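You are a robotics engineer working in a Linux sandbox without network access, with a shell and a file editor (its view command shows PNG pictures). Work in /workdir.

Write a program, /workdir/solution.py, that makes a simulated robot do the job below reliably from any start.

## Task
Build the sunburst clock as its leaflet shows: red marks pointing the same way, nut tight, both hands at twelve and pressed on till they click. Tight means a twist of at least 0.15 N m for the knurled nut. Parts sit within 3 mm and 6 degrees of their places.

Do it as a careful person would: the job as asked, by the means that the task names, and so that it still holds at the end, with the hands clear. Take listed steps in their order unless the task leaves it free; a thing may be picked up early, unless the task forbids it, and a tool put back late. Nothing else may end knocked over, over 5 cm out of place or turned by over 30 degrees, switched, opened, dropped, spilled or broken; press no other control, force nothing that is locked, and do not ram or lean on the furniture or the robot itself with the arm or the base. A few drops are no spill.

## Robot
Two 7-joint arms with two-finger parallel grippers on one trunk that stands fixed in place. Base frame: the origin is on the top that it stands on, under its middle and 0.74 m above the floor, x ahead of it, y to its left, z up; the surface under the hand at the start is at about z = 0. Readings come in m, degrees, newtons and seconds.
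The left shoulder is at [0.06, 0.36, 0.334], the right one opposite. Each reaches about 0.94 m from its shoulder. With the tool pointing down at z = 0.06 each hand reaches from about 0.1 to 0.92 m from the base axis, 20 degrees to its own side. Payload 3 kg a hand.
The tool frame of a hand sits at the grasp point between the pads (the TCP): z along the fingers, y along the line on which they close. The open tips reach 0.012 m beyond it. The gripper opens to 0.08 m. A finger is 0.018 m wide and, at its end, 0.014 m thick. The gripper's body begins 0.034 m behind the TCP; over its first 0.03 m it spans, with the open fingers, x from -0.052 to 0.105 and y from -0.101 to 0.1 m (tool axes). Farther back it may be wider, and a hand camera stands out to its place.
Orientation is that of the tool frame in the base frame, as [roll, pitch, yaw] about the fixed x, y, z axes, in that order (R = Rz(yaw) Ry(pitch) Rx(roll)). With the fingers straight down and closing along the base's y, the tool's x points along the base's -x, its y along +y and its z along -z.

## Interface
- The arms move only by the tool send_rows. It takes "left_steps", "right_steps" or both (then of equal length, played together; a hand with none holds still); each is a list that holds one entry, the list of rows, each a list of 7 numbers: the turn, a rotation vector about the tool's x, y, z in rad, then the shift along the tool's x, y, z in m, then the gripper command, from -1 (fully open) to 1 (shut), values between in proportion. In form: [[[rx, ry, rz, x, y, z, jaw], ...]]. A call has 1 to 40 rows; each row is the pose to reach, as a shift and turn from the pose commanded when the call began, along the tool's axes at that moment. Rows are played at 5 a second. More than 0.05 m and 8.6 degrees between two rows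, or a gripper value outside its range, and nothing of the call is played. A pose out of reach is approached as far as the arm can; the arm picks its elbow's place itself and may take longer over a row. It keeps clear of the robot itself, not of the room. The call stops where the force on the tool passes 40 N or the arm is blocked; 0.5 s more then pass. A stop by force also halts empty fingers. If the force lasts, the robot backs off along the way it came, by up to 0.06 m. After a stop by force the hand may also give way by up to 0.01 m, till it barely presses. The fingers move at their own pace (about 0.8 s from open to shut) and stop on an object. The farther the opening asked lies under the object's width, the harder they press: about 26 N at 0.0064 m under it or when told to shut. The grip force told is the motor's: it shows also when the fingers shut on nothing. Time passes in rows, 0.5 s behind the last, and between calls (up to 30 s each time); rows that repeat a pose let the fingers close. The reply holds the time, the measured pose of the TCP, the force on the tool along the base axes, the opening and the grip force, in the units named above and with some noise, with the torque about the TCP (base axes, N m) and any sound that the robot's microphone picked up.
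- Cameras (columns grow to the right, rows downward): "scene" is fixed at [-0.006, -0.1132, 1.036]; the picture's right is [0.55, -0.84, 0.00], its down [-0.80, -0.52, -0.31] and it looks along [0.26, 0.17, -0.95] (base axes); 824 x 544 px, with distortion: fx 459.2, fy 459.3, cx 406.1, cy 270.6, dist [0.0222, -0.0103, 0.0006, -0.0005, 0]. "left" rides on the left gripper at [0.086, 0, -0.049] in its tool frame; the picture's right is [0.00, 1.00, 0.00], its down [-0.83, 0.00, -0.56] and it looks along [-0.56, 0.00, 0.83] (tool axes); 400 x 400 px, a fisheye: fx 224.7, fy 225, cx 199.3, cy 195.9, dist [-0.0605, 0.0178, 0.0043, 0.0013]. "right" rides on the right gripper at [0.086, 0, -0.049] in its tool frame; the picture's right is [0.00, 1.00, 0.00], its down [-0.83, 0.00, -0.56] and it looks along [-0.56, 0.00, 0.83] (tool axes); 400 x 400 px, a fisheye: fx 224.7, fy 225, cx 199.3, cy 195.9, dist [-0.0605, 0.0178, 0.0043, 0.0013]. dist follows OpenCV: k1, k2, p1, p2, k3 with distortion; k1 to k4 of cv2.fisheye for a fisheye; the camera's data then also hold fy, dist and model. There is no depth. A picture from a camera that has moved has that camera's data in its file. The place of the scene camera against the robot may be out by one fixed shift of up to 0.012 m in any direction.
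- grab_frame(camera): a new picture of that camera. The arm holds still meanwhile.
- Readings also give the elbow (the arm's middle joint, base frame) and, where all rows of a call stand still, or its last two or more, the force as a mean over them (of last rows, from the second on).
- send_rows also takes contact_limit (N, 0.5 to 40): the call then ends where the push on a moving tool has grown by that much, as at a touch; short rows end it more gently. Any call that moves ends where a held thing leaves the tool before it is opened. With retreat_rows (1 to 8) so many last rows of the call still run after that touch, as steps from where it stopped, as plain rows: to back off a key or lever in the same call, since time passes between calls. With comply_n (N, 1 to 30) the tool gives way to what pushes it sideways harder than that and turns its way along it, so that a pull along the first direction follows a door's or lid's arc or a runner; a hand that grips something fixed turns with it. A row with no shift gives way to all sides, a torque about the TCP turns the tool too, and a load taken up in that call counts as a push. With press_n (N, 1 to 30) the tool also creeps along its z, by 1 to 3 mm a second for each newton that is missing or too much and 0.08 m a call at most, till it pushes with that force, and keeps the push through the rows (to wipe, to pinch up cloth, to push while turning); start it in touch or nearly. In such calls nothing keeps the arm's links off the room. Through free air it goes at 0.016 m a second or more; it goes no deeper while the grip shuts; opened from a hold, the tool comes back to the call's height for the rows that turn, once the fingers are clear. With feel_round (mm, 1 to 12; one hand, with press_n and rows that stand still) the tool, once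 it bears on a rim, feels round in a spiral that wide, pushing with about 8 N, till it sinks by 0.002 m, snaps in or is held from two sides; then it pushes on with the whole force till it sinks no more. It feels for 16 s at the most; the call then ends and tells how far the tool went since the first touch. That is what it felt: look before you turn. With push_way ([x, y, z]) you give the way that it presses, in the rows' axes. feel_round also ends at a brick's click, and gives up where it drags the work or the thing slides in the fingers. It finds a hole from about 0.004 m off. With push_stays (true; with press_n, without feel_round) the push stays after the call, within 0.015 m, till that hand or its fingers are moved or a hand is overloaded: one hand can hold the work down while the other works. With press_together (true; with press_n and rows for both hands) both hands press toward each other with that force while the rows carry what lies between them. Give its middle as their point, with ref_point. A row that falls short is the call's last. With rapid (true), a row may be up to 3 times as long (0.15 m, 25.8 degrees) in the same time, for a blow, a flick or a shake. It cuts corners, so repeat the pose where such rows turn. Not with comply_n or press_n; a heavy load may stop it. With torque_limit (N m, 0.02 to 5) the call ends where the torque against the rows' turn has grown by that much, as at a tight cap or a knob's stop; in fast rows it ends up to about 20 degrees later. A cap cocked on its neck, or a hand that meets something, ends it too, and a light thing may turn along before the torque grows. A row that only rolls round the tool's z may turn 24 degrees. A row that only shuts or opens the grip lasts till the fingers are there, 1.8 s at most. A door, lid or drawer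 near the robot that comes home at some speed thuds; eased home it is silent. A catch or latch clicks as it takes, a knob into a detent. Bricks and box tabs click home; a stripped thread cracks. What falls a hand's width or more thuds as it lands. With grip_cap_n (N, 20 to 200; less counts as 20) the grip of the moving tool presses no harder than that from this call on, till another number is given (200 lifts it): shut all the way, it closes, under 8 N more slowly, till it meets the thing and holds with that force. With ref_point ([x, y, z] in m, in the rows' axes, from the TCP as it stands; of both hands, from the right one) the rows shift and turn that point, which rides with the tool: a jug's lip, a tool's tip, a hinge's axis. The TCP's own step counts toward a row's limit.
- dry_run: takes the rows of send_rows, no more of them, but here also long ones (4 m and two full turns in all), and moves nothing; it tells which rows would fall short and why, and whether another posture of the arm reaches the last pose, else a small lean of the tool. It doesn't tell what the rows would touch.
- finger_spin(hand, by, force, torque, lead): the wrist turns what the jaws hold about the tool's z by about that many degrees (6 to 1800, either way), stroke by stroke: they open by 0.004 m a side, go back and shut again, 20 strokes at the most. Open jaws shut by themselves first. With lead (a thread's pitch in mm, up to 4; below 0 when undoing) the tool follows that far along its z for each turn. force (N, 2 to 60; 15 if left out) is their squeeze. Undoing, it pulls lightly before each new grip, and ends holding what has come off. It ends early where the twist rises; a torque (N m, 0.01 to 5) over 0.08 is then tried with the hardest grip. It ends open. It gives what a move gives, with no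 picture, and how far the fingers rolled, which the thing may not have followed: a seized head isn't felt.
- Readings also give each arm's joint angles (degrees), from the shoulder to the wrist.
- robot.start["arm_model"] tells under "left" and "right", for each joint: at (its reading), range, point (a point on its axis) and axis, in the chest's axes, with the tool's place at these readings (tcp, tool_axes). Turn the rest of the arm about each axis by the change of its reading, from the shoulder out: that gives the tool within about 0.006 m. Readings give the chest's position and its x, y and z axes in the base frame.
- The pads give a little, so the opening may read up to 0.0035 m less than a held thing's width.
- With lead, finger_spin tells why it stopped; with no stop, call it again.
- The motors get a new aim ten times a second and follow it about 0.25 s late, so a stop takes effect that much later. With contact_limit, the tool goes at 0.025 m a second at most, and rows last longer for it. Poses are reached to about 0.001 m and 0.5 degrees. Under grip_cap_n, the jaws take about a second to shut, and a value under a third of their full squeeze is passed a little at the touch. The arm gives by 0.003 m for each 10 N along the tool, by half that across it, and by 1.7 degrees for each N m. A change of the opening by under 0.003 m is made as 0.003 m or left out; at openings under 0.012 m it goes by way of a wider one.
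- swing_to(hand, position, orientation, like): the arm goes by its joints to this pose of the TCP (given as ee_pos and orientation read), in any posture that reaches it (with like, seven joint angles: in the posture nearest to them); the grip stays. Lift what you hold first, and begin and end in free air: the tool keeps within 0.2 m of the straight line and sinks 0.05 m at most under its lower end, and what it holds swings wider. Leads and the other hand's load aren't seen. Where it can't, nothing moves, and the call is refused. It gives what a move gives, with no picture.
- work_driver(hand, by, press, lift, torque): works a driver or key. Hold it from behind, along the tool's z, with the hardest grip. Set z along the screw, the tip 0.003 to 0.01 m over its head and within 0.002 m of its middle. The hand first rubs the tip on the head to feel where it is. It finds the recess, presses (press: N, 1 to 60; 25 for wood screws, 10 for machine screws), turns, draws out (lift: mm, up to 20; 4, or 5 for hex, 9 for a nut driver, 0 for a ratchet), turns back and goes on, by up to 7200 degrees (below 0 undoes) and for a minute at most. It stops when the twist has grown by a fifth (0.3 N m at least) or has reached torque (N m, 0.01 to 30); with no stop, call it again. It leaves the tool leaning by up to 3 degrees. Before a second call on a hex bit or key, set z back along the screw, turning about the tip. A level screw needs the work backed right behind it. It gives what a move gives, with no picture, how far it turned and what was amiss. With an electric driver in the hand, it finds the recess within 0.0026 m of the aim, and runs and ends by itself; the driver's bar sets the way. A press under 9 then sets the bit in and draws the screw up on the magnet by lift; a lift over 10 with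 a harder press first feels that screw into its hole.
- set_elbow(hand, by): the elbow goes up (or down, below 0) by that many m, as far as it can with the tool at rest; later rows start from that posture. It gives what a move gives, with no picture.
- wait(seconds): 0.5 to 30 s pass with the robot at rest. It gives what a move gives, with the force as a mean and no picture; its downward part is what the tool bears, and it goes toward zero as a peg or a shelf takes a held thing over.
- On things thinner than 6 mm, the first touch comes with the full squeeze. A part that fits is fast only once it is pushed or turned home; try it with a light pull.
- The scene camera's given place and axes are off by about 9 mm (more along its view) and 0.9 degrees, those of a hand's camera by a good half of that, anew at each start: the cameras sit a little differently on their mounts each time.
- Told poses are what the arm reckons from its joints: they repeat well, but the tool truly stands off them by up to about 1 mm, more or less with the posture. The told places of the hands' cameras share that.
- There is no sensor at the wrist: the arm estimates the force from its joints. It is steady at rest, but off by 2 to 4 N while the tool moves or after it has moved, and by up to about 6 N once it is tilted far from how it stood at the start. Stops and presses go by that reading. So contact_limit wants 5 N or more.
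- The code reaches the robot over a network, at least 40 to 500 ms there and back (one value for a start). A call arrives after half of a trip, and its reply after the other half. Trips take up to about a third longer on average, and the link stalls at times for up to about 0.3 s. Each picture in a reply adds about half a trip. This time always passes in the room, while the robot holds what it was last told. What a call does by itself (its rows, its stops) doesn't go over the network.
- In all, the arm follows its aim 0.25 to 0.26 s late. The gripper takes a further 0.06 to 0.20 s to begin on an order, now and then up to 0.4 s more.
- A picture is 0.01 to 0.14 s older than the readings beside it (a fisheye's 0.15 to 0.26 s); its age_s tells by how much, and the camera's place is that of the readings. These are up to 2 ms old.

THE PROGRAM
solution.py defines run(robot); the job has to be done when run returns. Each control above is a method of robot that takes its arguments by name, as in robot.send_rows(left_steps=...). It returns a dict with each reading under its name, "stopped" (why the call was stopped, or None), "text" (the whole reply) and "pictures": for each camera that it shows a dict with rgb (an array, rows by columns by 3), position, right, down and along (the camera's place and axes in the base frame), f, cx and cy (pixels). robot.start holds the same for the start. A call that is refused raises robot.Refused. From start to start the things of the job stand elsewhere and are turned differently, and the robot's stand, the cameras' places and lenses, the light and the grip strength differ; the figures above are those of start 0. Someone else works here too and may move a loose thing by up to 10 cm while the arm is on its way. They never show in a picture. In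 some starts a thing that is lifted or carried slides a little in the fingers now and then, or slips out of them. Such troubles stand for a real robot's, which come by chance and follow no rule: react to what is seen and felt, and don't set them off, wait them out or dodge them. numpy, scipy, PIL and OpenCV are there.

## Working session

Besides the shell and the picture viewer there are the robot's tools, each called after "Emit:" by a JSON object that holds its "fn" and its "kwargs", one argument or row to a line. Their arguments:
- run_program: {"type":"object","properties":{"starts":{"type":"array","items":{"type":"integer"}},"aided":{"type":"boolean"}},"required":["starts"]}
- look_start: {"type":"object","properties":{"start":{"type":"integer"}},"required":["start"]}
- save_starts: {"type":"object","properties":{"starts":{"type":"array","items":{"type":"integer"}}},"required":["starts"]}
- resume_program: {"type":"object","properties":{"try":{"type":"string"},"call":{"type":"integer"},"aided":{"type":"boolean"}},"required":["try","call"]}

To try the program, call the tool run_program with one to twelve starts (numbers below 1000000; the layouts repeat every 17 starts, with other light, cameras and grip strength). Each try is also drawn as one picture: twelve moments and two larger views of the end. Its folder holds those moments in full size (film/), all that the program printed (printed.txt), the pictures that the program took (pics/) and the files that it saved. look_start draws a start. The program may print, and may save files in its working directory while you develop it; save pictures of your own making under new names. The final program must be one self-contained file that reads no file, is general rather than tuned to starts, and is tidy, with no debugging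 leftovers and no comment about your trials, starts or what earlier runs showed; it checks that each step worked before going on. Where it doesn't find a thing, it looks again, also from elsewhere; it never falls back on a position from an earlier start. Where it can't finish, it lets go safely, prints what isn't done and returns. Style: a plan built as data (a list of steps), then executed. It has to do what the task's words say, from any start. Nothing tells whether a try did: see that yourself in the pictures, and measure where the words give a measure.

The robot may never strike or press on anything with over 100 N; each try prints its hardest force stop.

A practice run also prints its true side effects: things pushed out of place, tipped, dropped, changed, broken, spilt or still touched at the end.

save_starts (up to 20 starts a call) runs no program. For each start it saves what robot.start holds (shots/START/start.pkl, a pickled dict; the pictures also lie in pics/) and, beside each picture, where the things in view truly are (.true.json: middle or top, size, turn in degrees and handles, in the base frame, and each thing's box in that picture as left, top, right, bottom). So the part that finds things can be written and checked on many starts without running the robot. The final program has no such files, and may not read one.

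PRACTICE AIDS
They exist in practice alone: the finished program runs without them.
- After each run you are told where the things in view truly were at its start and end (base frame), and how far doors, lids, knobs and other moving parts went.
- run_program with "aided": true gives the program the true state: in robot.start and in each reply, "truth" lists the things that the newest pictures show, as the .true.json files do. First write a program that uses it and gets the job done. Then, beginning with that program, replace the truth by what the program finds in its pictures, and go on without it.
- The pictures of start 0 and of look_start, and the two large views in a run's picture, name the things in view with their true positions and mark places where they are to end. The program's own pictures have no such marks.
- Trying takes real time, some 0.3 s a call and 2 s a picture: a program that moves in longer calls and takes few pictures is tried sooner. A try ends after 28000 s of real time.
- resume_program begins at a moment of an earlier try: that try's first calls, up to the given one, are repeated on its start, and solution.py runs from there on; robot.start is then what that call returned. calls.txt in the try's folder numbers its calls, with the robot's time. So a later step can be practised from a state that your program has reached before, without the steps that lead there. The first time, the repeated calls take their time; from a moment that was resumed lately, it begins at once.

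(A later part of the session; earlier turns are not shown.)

Emit:
{"fn": "resume_program", "kwargs": {
  "try": "053_start5",
  "call": 145,
  "aided": true
}}

```text
start 5: the program ran to its end; ended at 244 s after 23 calls; force stops 0; side effects: clock long is still touched; picture: runs/055_start5/film.png
truly, at the start (base frame, m): clock back middle [0.304, 0.062, 0.028], turned -107.0 degrees; long brown ray middle [0.205, 0.352, 0.014], turned 80.0 degrees; long brown ray middle [0.298, 0.339, 0.014], turned 82.0 degrees; long brown ray middle [0.39, 0.326, 0.014], turned 84.0 degrees; short teal ray middle [0.249, 0.332, 0.014], turned 80.0 degrees; short teal ray middle [0.342, 0.319, 0.014], turned 82.0 degrees; short teal ray middle [0.435, 0.306, 0.014], turned 84.0 degrees; clock dial middle [0.444, -0.258, 0.007], turned -133.0 degrees; knurled nut middle [0.312, -0.175, 0.005], turned -1.0 degrees; short hour hand middle [0.307, -0.236, 0.005], turned 68.0 degrees; long minute hand middle [0.235, -0.258, 0.005], turned -110.0 degrees; clock leaflet middle [0.66, 0.082, 0.133], turned -91.0 degrees; medium tree tier middle [0.445, 0.635, 0.031], turned -108.0 degrees; ray rest middle [0.317, 0.328, 0.005], turned -98.0 degrees; star middle [0.29, 0.5, 0.035], turned -90.0 degrees; yellow peg light middle [0.309, 0.547, 0.025], turned -150.0 degrees
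truly, at the end (base frame, m): clock back middle [0.304, 0.062, 0.028], turned -107.0 degrees; long brown ray middle [0.179, 0.359, 0.077], turned 109.0 degrees; long brown ray middle [0.225, 0.001, 0.022], turned -137.0 degrees; long brown ray middle [0.384, 0.038, 0.022], turned -17.0 degrees; short teal ray middle [0.249, 0.332, 0.014], turned 80.0 degrees; short teal ray middle [0.342, 0.319, 0.014], turned 82.0 degrees; short teal ray middle [0.435, 0.306, 0.014], turned 84.0 degrees; clock dial middle [0.444, -0.258, 0.007], turned -133.0 degrees; knurled nut middle [0.312, -0.175, 0.005], turned -1.0 degrees; short hour hand middle [0.307, -0.236, 0.005], turned 68.0 degrees; long minute hand middle [0.235, -0.258, 0.005], turned -110.0 degrees; ray rest middle [0.317, 0.328, 0.005], turned -98.0 degrees; star middle [0.29, 0.5, 0.035], turned -90.0 degrees; red peg light middle [0.271, 0.547, 0.025], turned -150.0 degrees; yellow peg light middle [0.309, 0.547, 0.025], turned -150.0 degrees; red peg light middle [0.271, 0.583, 0.025], turned 170.0 degrees
cost 2.7093543471326145 [ 19.4    1.51  27.87 164.74 -19.54  58.25  -5.59]
True
touched
down gap 0.0396 z 24.8 F [ 0.2 -0.7  0.3] [([0.205, 0.353, 0.014], 80.0, 0)]
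steps gap 0.0185 z 25.5 F [ 0.3  0.  -0.2] [([0.179, 0.358, 0.017], 109.0, 6)]
shut gap 0.0182 z 25.5 F [ 0.3  0.  -0.2] [([0.179, 0.358, 0.017], 109.0, 6)]
up gap 0.0182 z 84.9 F [ 0.2  0.2 -0.5] [([0.179, 0.359, 0.077], 109.0, 6)]
width 0.020703333333333334
```

```bash
cd /workdir; ls; ls src dev; wc -l src/*.py; cat solution.py; cat dev/build.sh
```

```text
__pycache__
clock.py
dev
pics
runs
shots
solution.py
src
start0
dev:
__pycache__
build.sh
cal1.py
cal_back_cam.npy
cal_back_tcp.npy
cal_lback_cam.npy
cals.pkl
data.py
drop.py
g1.py
g2.py
g3.py
g4.py
g5.py
g_job_old.txt
gd.py
geo.py
gfit.py
gfit2.py
hops.py
hub.png
hubpics.py
keep
kin.py
kin0.py
lay.py
lib.py
m0.png
m1.png
m2.png
m3.png
m4.png
mont.py
mount.py
probe.py
probe10.py
probe2.py
probe3.py
probe4.py
probe5.py
probe6.py
probe7.py
probe8.py
probe9.py
pv.py
r1.txt
r2.txt
reach.py
sh1.py
show.py
show_fits.py
skew.py
spy.py
src_v1
src_v2
src_v3
src_v4
t1.py
t10.py
t11.py
t12.py
t13.py
t14.py
t15.py
t16.pkl
t16.py
t2.py
t20.py
t21.py
t21a.pkl
t21b.pkl
t21b.py
t22.py
t23.py
t24.py
t24_0.pkl
t24_1.pkl
t24b.py
t25.py
t26.py
t27.py
t28.py
t29.py
t3.py
t4.py
t5.py
t6.py
t7.py
t8.py
t9.py
t_kin.py
tight1.py
tri.py
v.png
v2.png
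vis.py

src:
a_geom.py
b_shapes.py
c_view.py
d_kin.py
e_arm.py
f_bench.py
g_grip.py
h_job.py
i_plan.py
   81 src/a_geom.py
  164 src/b_shapes.py
  250 src/c_view.py
  297 src/d_kin.py
  164 src/e_arm.py
  287 src/f_bench.py
  298 src/g_grip.py
  386 src/h_job.py
   32 src/i_plan.py
 1959 total
import sys; sys.path[:0]=['/workdir','/workdir/dev']; import skew
def run(robot): skew.run(robot,'/workdir/runs/053_start5/state2.pkl',-.04,180,45,30,pics=False)
#!/bin/bash
cat /workdir/src/[a-z]_*.py > /workdir/clock.py
```

```bash
cd /workdir; cat src/a_geom.py src/b_shapes.py src/c_view.py
```

```text
"""Builds the sunburst clock: rays, dial, nut and hands, in the order of its leaflet.

Every part is found by matching its known outline against the pictures of the hand
cameras, which are first calibrated on the clock back. Lengths are in m, angles in degrees.
"""
from collections import namedtuple
from contextlib import contextmanager
from itertools import chain, combinations_with_replacement, islice, product

import cv2
import numpy as np
from numpy.linalg import inv, norm
from scipy.spatial.transform import Rotation

MM = 0.001
SIDES = ("right", "left")


class Setback(Exception):
    """A step did not work out as planned; it may be tried again."""


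# ---------------------------------------------------------------- poses

def pose(position=(0, 0, 0), axes=np.eye(3)):
    result = np.eye(4)
    result[:3, :3], result[:3, 3] = axes, position
    return result


def turn(axis, degrees):
    return pose(axes=Rotation.from_euler(axis, degrees, degrees=True).as_matrix())


def shift(x=0.0, y=0.0, z=0.0):
    return pose((x, y, z))


def twist(vector):
    """The pose of a shift (first three numbers) and a rotation vector (last three, rad)."""
    return pose(vector[:3], Rotation.from_rotvec(vector[3:]).as_matrix())


def untwist(frame):
    return np.r_[frame[:3, 3], Rotation.from_matrix(frame[:3, :3]).as_rotvec()]


def carry(frame, points):
    return np.asarray(points) @ frame[:3, :3].T + frame[:3, 3]


def heading(frame):
    return np.degrees(np.arctan2(frame[1, 0], frame[0, 0]))


def lean(frame):
    return np.degrees(np.arccos(np.clip(frame[2, 2], -1, 1)))


def angle_of(frame):
    return np.degrees(norm(untwist(frame)[3:]))


def apart(a, b):
    return norm(a[:2, 3] - b[:2, 3])


def wrap(degrees):
    return (degrees + 180) % 360 - 180


def level(frame, z):
    """The same place and heading, lying flat at height z."""
    return shift(frame[0, 3], frame[1, 3], z) @ turn("z", heading(frame))


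def downward(yaw=0.0, tilt=0.0):
    """Fingers down with the camera looking toward yaw; a positive tilt raises the camera."""
    return turn("z", yaw) @ turn("y", 180 + tilt)


# ---------------------------------------------------------------- the parts' shapes

# Weights on log(red, green, blue) that are higher inside an outline than outside it.
TONES = {"gold": (0.5, 0.45, -0.8), "red": (1.0, -1.0, 0.0), "teal": (-0.9, 0.7, 0.2),
         "brown": (1.6, -3.25, 1.6), "grey": (-1.0, -0.2, 0.9), "dark": (-0.4, -0.3, -0.1),
         "black": (-0.55, -0.2, 0.35), "paper": (-0.9, 0.0, 1.4)}
ALWAYS, NEAR, FAR = 0, 1, -1
CELL = 0.5 * MM

# Short pieces of outline, three points each, with the inside on their left.
Edges = namedtuple("Edges", "points tangents bulge facing tone")


def circle(radius, x=0.0, y=0.0):
    angles = np.linspace(0, 2 * np.pi, 181)
    return np.c_[x + radius * np.cos(angles), y + radius * np.sin(angles)]


def mirrored(*half):
    """A closed outline from its left half, given from the front to the rear."""
    left = np.array(half, float)
    return np.vstack([left, left[::-1] * [1, -1], left[:1]])


def spun(outline, degrees):
    return np.asarray(outline, float) @ turn("z", degrees)[:2, :2].T


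class Shape:
    """A part's outlines and heights, drawn in mm. Its x axis is the way that it points."""

    def __init__(self, name, pitch, reach, symmetry=1):
        self.name, self.pitch, self.symmetry = name, pitch, symmetry
        self.reach = reach * MM
        self.edges = None
        self.tops = np.zeros((int(2 * self.reach / CELL) + 1,) * 2, np.float32)
        self.corners = np.zeros((0, 3))

    def line(self, path, z, tone, facing=ALWAYS, bulge=0.0):
        path = np.c_[np.asarray(path, float), np.broadcast_to(z, len(path))]
        lengths = np.r_[0, norm(np.diff(path, axis=0), axis=1).cumsum()]
        count = max(round(lengths[-1] / self.pitch), 10 if np.allclose(path[0], path[-1]) else 2)
        marks = (np.arange(3 * count) + 0.5) / (3 * count) * lengths[-1]

        def along(where):
            return np.stack([np.interp(where, lengths, axis) for axis in path.T], 1).reshape(count, 3, 3)

        tangents = along(marks + lengths[-1] / count / 6) - along(marks - lengths[-1] / count / 6)
        tangents /= norm(tangents, axis=2, keepdims=True)
        keep = (tangents[:, 0] * tangents[:, 2]).sum(1) > 0.85
        new = Edges(along(marks)[keep] * MM, tangents[keep],
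                    *(np.full(keep.sum(), value) for value in (bulge * MM, facing, tone)))
        self.edges = new if self.edges is None else Edges(*map(np.concatenate, zip(self.edges, new)))

    def fill(self, outline, top):
        cells = (np.asarray(outline) * MM + self.reach) / CELL
        cv2.fillPoly(self.tops, [np.round(cells * 16).astype(np.int32)], top * MM, shift=4)
        self.corners = np.vstack([self.corners, np.c_[outline, np.zeros(len(outline))][::1 + len(outline) // 12] * MM])

    def prism(self, outline, bottom, top, tone):
        self.line(outline, top, tone, FAR)
        self.line(outline, bottom, tone, NEAR)
        self.fill(outline, top)

    def top_at(self, points):
        cells = np.round((points[..., :2] + self.reach) / CELL).astype(int).clip(0, len(self.tops) - 1)
        return self.tops[cells[..., 1], cells[..., 0]]

    def hides(self, points, eye):
        """Which of these points, given in the part's frame, lie behind it when seen from the eye."""
        sight = (eye - points) / np.maximum(eye[2] - points[:, 2:], 1e-3)
        low = np.maximum(-points[:, 2:], 0) + 0.6 * MM
        rises = low + np.linspace(0, 1, 24) ** 1.5 * np.maximum(self.tops.max() - points[:, 2:] - low, 0)
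        probes = points[:, None] + sight[:, None] * rises[..., None]
        return (probes[..., 2] < self.top_at(probes)).any(1)


def back_shape():
    shape = Shape("clock back", 5, 146)
    shape.line(circle(58.2), 18, "grey", FAR)
    for outline in (circle(100.4), circle(90.8)[::-1]):
        shape.line(outline, 18, "gold", FAR)
        shape.line(outline, 14.5, "gold", NEAR)
    for way in (1, -1):
        shape.line([(140, 1.8 * way), (100, 31.3 * way)][::way], 17.5, "red")
    shape.fill(mirrored((142, 0), (100, 31)), 18)
    for angle in range(30, 360, 60):
        shape.line(spun(circle(0.01, 132.8), angle), 13.5, "gold", bulge=6.8)
        shape.fill(spun(circle(6.8, 132.8), angle), 10)
        for span, way in product(((62, 87), (103, 122)), (1, -1)):
            shape.line(spun([(x, 0) for x in span[::way]], angle), 13.5, "gold", bulge=1.75)
    for radius, top in ((58, 18), (7, 28), (4, 38), (2.5, 48), (1.5, 56)):
        shape.fill(circle(radius), top)
    return shape


def ray_shape(name, tip, tone):
    """Its origin is at its widest place."""
    shape = Shape(name, 4, 76)
    shape.prism(mirrored((tip, 4.5), (0, 13.4), (-60, 7.5)), 0, 8, tone)
    for x in (-48, 7):
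        shape.line(circle(2.6, x), 8, "dark")
    return shape


def dial_shape():
    shape = Shape("dial", 4, 60)
    shape.line(circle(55), 10.6, "gold", FAR, bulge=2)
    shape.line(circle(57), 0, "gold", NEAR)
    shape.line(circle(53)[::-1], 3, "gold", NEAR)
    shape.line(mirrored((49.5, 0), (34, 8.3)), 3, "red")
    for angle, way in product(range(30, 360, 30), (1, -1)):
        shape.line(spun([(40, -way), (49, -way)][::way], angle), 3, "dark")
    shape.fill(circle(57), 13)
    shape.fill(circle(53), 3)
    return shape


def nut_shape():
    shape = Shape("nut", 3, 16, symmetry=360)
    shape.prism(circle(12.85), 0, 7.8, "gold")
    shape.line(circle(4.1), 8.4, "dark")
    return shape


def hand_shape(name, tip, waist, root, hole):
    shape = Shape(name, 2, 53)
    blade = mirrored((tip, 0), waist, (6, root))
    for side in (blade[:3], blade[3:6]):
        shape.line(side, 0.5, "black")
    shape.fill(blade, 1)
    shape.prism(circle(5.9)[12:-12], 0, 8.8, "black")
    shape.line(circle(hole), 9, "dark")
    return shape


def leaflet_shape():
    """Its origin is the middle of its foot, and it leans along x."""
    shape = Shape("leaflet", 12, 215)
    shape.line([(0, 210), (0, -210)], 0, "paper")
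    run = 1 / np.tan(np.radians(LEAFLET_SLOPE))
    for way in (1, -1):
        heights = np.array([4.0, 100])[::way]
        shape.line([(z * run, -210 * way) for z in heights], heights, "paper")
    return shape


LEAFLET_WIDTH, LEAFLET_HEIGHT, LEAFLET_SLOPE = 0.42, 0.265, 62.0
BACK, DIAL, NUT, LEAFLET = back_shape(), dial_shape(), nut_shape(), leaflet_shape()
BROWN_RAY = ray_shape("long brown ray", 72, "brown")
TEAL_RAY = ray_shape("short teal ray", 44, "teal")
HOUR_HAND = hand_shape("hour hand", 34.8, (21, 5.0), 2.4, 2.5)
MINUTE_HAND = hand_shape("minute hand", 50.5, (31, 3.45), 2.2, 1.55)
RAYS, HANDS = (BROWN_RAY, TEAL_RAY), (HOUR_HAND, MINUTE_HAND)
SMALL = (NUT, *HANDS)


class Thing:
    """A part and where it is."""

    def __init__(self, shape, where, quality=1.0):
        self.shape, self.pose, self.quality = shape, where, quality


# ---------------------------------------------------------------- pictures

CAMERA = pose((0.086, 0, -0.049), np.array([[0, -0.8267, -0.5626], [1, 0, 0], [0, -0.5626, 0.8267]]))
PICTURE_RADIUS = 226


class Mount:
    """How a hand camera truly sits, against the place that is told for it."""

    def __init__(self):
        self.error = np.eye(4)
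        self.calibrated = False


def camera_at(place, yaw, tilt):
    """The tool pose that puts the camera at this place."""
    return shift(*place) @ downward(yaw, tilt) @ shift(*-CAMERA[:3, 3])


def camera_on(target, distance, yaw, tilt):
    """The tool pose that has the target in the middle of the picture."""
    return camera_at(target - distance * (downward(yaw, tilt) @ CAMERA)[:3, 2], yaw, tilt)


def unit(vectors):
    return vectors / np.maximum(norm(vectors, axis=-1, keepdims=True), 1e-12)


def log_colour(colours):
    return np.log(np.maximum(colours, 0) + 10)


def gripper_boxes(gap):
    """Lowest and highest corners, in the tool's frame, of the boxes that cover the gripper."""
    boxes = [[(-0.05, -0.11, -0.2), (0.031, 0.11, -0.033)]]
    for way, (wide, thick, low, high) in product((1, -1), ((0.01, 0.016, -0.02, 0.0125), (0.012, 0.03, -0.04, -0.01))):
        boxes.append(np.sort([(-wide, way * (gap / 2 + 0.001), low), (wide, way * (gap / 2 + thick), high)], 0))
    return np.array(boxes)


class View:
    """One picture of a hand camera."""

    def __init__(self, picture, mount, gap, held=None):
        self.mount, self.gap, self.held = mount, gap, held
        axes = np.stack([picture["right"], picture["down"], picture["along"]], 1)
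        self.told = pose(picture["position"], Rotation.from_matrix(axes).as_matrix())
        self.tool = self.told @ inv(CAMERA)
        self.image = cv2.GaussianBlur(np.asarray(picture["rgb"], np.float32), (0, 0), 0.6)
        self.centre = np.array([picture["cx"], picture["cy"]])
        self.focal = np.array([picture["f"], picture["fy"]])
        self.lens = [*picture["dist"][3::-1], 1.0]

    @property
    def camera(self):
        return self.told @ self.mount.error

    def pixels(self, points, camera=None):
        local = carry(inv(self.camera if camera is None else camera), points)
        angle = np.arctan2(norm(local[..., :2], axis=-1), local[..., 2])
        return self.centre + self.focal * unit(local[..., :2]) * (angle * np.polyval(self.lens, angle ** 2))[..., None]

    def colours(self, pixels):
        """The colours at a two-dimensional array of pixels."""
        return cv2.remap(self.image, pixels.astype(np.float32), None, cv2.INTER_CUBIC)

    def shows(self, points):
        """Which points lie within the picture and not behind the gripper."""
        pixels = self.pixels(points)
        seen = ((pixels > 4) & (pixels < np.array(self.image.shape[1::-1]) - 5)).all(-1)
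        seen &= norm(pixels - self.centre, axis=-1) < PICTURE_RADIUS
        eye = carry(inv(self.tool), self.camera[:3, 3])
        sight = carry(inv(self.tool), points) - eye + 1e-9
        doubt = 0.0 if self.mount.calibrated else 0.006
        for low, high in gripper_boxes(self.gap):
            a, b = (low - doubt - eye) / sight, (high + doubt - eye) / sight
            seen &= np.minimum(a, b).max(-1).clip(0) > np.maximum(a, b).min(-1).clip(None, 1)
        return seen


# ---------------------------------------------------------------- fitting an outline

PROFILE_STEP = 0.25
WEAKEST_EDGE = 0.07
# A piece of outline does not count if it is seen end on (sine of the angle), or if all round it is white.
END_ON, WASHED_OUT = 0.22, 190

# Pieces of the outline, their points in the part's frame, where each was seen, and its normal there.
Matches = namedtuple("Matches", "pieces points pixels normals found")


def match_edges(view, shape, where, reach, covers):
    """Looks for each visible piece of the outline within reach pixels of where it should be."""
    edges, eye = shape.edges, carry(inv(where), view.camera[:3, 3])
    outward = unit(np.cross(edges.tangents, eye - edges.points))
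    points = edges.points + outward * edges.bulge[:, None, None]
    wall = np.cross(edges.tangents[:, 1], (0, 0, 1))
    keep = edges.facing * (wall * (eye - points[:, 1])).sum(1) >= 0
    keep &= norm(np.cross(edges.tangents[:, 1], unit(eye - points[:, 1])), axis=1) > END_ON
    keep &= ~shape.hides(points[:, 1] + wall * 0.8 * MM, eye)
    for side in (-1, 1):
        probes = carry(where, points[:, 1 + side] + outward[:, 1] * (side + 0.5) * 0.6 * MM)
        keep &= view.shows(probes)
        for cover in covers:
            local, lens = carry(inv(cover.pose), probes), carry(inv(cover.pose), view.camera[:3, 3])
            keep &= ~cover.shape.hides(local, lens)
            if shape in HANDS and cover.shape in HANDS:
                # A black outline does not show in front of a black part either.
                beyond = lens + (local - lens) * lens[2] / (lens[2] - local[:, 2:])
                keep &= ~cover.shape.hides(beyond, lens) | (edges.tone != "black")
    points, count = points[keep], keep.sum()
    if not count:
        return Matches(np.zeros(0, int), np.zeros((0, 3)), np.zeros((0, 2)), np.zeros((0, 2)), np.zeros(0, bool))

    pixels = view.pixels(carry(where, points))
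    along = unit(view.pixels(carry(where, points + 1e-5 * edges.tangents[keep])) - pixels)
    normals = np.stack([-along[..., 1], along[..., 0]], -1)
    offsets = np.arange(-reach - 2.5, reach + 2.6, PROFILE_STEP)
    profiles = view.colours((pixels[:, :, None] + normals[:, :, None] * offsets[:, None]).reshape(3 * count, -1, 2))
    profiles = profiles.reshape(count, 3, -1, 3).mean(1)

    rows, logs = np.arange(count), log_colour(profiles)
    tones = np.array([TONES[tone] for tone in edges.tone[keep]])
    contrasts = logs[:, 5:-15] - logs[:, 15:-5]
    steps = np.einsum("nkc,nc->nk", contrasts, tones)
    if shape in RAYS:
        # Where glare takes their colour away, a contrast of any kind will do.
        pale = steps.max(1) < 2 * WEAKEST_EDGE
        steps[pale] = np.maximum(steps, 0.4 * norm(contrasts, axis=2))[pale]
    best = (steps * np.exp(-0.4 * (offsets[10:-10] / reach) ** 2)).argmax(1)
    near = profiles[rows[:, None], best[:, None] + np.arange(21)]
    slopes = np.einsum("nkc,nc->nk", near[:, :-6] - near[:, 6:], near[:, 5] - near[:, 15])
    peak = slopes[:, 1:-1].argmax(1) + 1
    a, b, c = (slopes[rows, peak + k] for k in (-1, 0, 1))
    offset = offsets[best + peak + 3] + PROFILE_STEP * np.clip((a - c) / np.minimum(a - 2 * b + c, -1e-6) / 2, -1, 1)
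    found = (steps[rows, best] > WEAKEST_EDGE) & (b >= a) & (b >= c)
    matches = (np.flatnonzero(keep), points[:, 1], pixels[:, 1] + normals[:, 1] * offset[:, None], normals[:, 1], found)
    telling = found | (profiles.min((1, 2)) < WASHED_OUT)
    return Matches(*(column[telling] for column in matches))


def misfit(view, matches, where, camera=None):
    """How many pixels each edge that was found lies off the outline."""
    off = view.pixels(carry(where, matches.points), camera) - matches.pixels
    return (off * matches.normals).sum(1)[matches.found]


def settle(residuals, spread, start, scale):
    """Robust least squares for numbers that are expected within spread of zero."""
    x = np.array(start, float)
    for _ in range(4):
        off = residuals(x)
        rates = np.stack([residuals(x + 1e-6 * step) - off for step in np.eye(len(x))], 1) / 1e-6
        weighted = rates.T / (scale ** 2 + off ** 2) / 2
        x -= np.linalg.solve(weighted @ rates + np.diag(spread ** -2.0), weighted @ off + x / spread ** 2)
    return x


def leeway(across, up, tilt, spin):
    """How far a pose may be off: across and up in mm, tilt and spin in degrees."""
    return np.r_[np.array([across, across, up]) * MM, np.radians([tilt, tilt, spin])]


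def fit(shape, views, guess, spread, reach=4.0, covers=lambda view, where: (), carrier=lambda view: np.eye(4)):
    """The part near a guessed pose; its quality is the share of its visible outline that was found."""
    x = np.zeros(6)
    for span in [r for r in (12.0, 8.0, 6.0, 4.0, 3.0, 2.0, 1.5, 1.5) if r <= reach]:
        places = [carrier(view) @ guess for view in views]
        matches = [match_edges(view, shape, place @ twist(x), span, covers(view, place @ twist(x)))
                   for view, place in zip(views, places)]

        def residuals(change):
            moved = twist(change)
            return np.concatenate([misfit(v, m, p @ moved) for v, m, p in zip(views, matches, places)])

        x = settle(residuals, spread, x, span / 4)
    visible = sum(len(m.found) for m in matches)
    quality = (abs(residuals(x)) < 0.8).sum() / max(visible, len(shape.edges.bulge) / 6)
    thing = Thing(shape, guess @ twist(x), quality)
    thing.matches = matches
    return thing


def calibrate(views, backs):
    """The mount's error and the back's pose that explain all views, and how many pixels the worst is off."""
    mount = views[0].mount
    first, x = level(backs[0].pose, 0.0), np.zeros(12)
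    matches = [back.matches[0] for back in backs]

    def misfits(change):
        where = first @ twist(change[6:])
        return [misfit(view, m, where, view.told @ mount.error @ twist(change[:6])) for view, m in zip(views, matches)]

    for scale in (8.0, 2.0, 0.5, 0.4):
        x = settle(lambda change: np.concatenate(misfits(change)),
                   np.r_[leeway(8, 8, 1, 1), leeway(20, 1, 0.3, 3)], x, scale)
    return mount.error @ twist(x[:6]), first @ twist(x[6:]), max(np.median(abs(off)) for off in misfits(x))


# ---------------------------------------------------------------- searching the table

DIRECTIONS = 16
ROSE = np.array([(np.cos(a), np.sin(a)) for a in np.arange(DIRECTIONS) * 2 * np.pi / DIRECTIONS], np.float32)


def edge_evidence(view, grid, z, tone, facing):
    """For each direction and each place at height z: how much it looks like such an edge, and if it is seen."""
    points = np.dstack([grid, np.full(grid.shape[:2], z)])
    pixels = view.pixels(points)
    shade = cv2.GaussianBlur(log_colour(view.colours(pixels)) @ np.float32(TONES[tone]), (0, 0), 0.8)
    slope = -np.dstack(np.gradient(shade))
    stretch = 1 / np.maximum(norm(np.gradient(pixels, axis=0), axis=2), 0.3).clip(None, 1)
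    size = norm(slope, axis=2) + 1e-6
    strength = np.clip(size * stretch / 0.04 - 0.4, 0, 1)
    agreement = np.clip((slope @ ROSE.T) / size[..., None] * 5 - 3.8, 0, 1) * strength[..., None]
    agreement = cv2.blur(cv2.dilate(agreement.astype(np.float32), np.ones((3, 3))), (3, 3))
    seen = view.shows(points)[..., None] & (facing * ((view.camera[:2, 3] - grid) @ ROSE.T) >= 0)
    return np.moveaxis([(agreement - 0.35) * seen, seen], -1, 1).astype(np.float32)


def search(shape, views, centre, extent, z, cell, count, headings=None, vacant=lambda places: True):
    """The likeliest poses of a part that lies flat at height z, within extent of the centre."""
    edges = shape.edges
    pick = np.linspace(0, len(edges.bulge) - 1, min(len(edges.bulge), 160)).astype(int)
    outward = unit(np.cross(edges.tangents[pick, 1], (0, 0, 1)))
    points = edges.points[pick, 1] + outward * edges.bulge[pick, None]
    layers = list(zip(np.round(points[:, 2] / (2 * cell)) * 2 * cell + z, edges.tone[pick], edges.facing[pick]))
    radius = norm(points[:, :2], axis=1).max()
    border, size = int(radius / cell) + 2, (np.broadcast_to(extent, 2) / cell).astype(int)
    grid = np.dstack(np.meshgrid(*(c + np.arange(-n - border, n + border + 1) * cell
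                                   for c, n in zip(centre, size)), indexing="ij"))
    evidence = {}
    for layer in set(layers):
        votes, voters = sum(edge_evidence(view, grid, *layer) for view in views)
        evidence[layer] = votes / np.maximum(voters, 1) ** 0.75
    best, best_heading = np.full(2 * size + 1, -np.inf), np.zeros(2 * size + 1)
    for angle in np.arange(*(headings or (0, 360 / shape.symmetry)), np.degrees(2 * cell / radius)):
        cells = np.round(spun(points[:, :2], angle) / cell).astype(int) + border
        ways = (spun(outward[:, :2], angle) @ ROSE.T).argmax(1)
        score = np.zeros(best.shape, np.float32)
        for layer, (i, j), way in zip(layers, cells, ways):
            score += evidence[layer][way, i:i + best.shape[0], j:j + best.shape[1]]
        best_heading[score > best] = angle
        best = np.maximum(best, score)
    grid = grid[border:-border, border:-border]
    peaks = np.argwhere((best > 0) & (best == cv2.dilate(best, np.ones((9, 9)))) & vacant(grid))
    peaks = peaks[np.argsort(-best[tuple(peaks.T)])][:count]
    return [shift(*grid[i, j], z) @ turn("z", best_heading[i, j]) for i, j in peaks]
```

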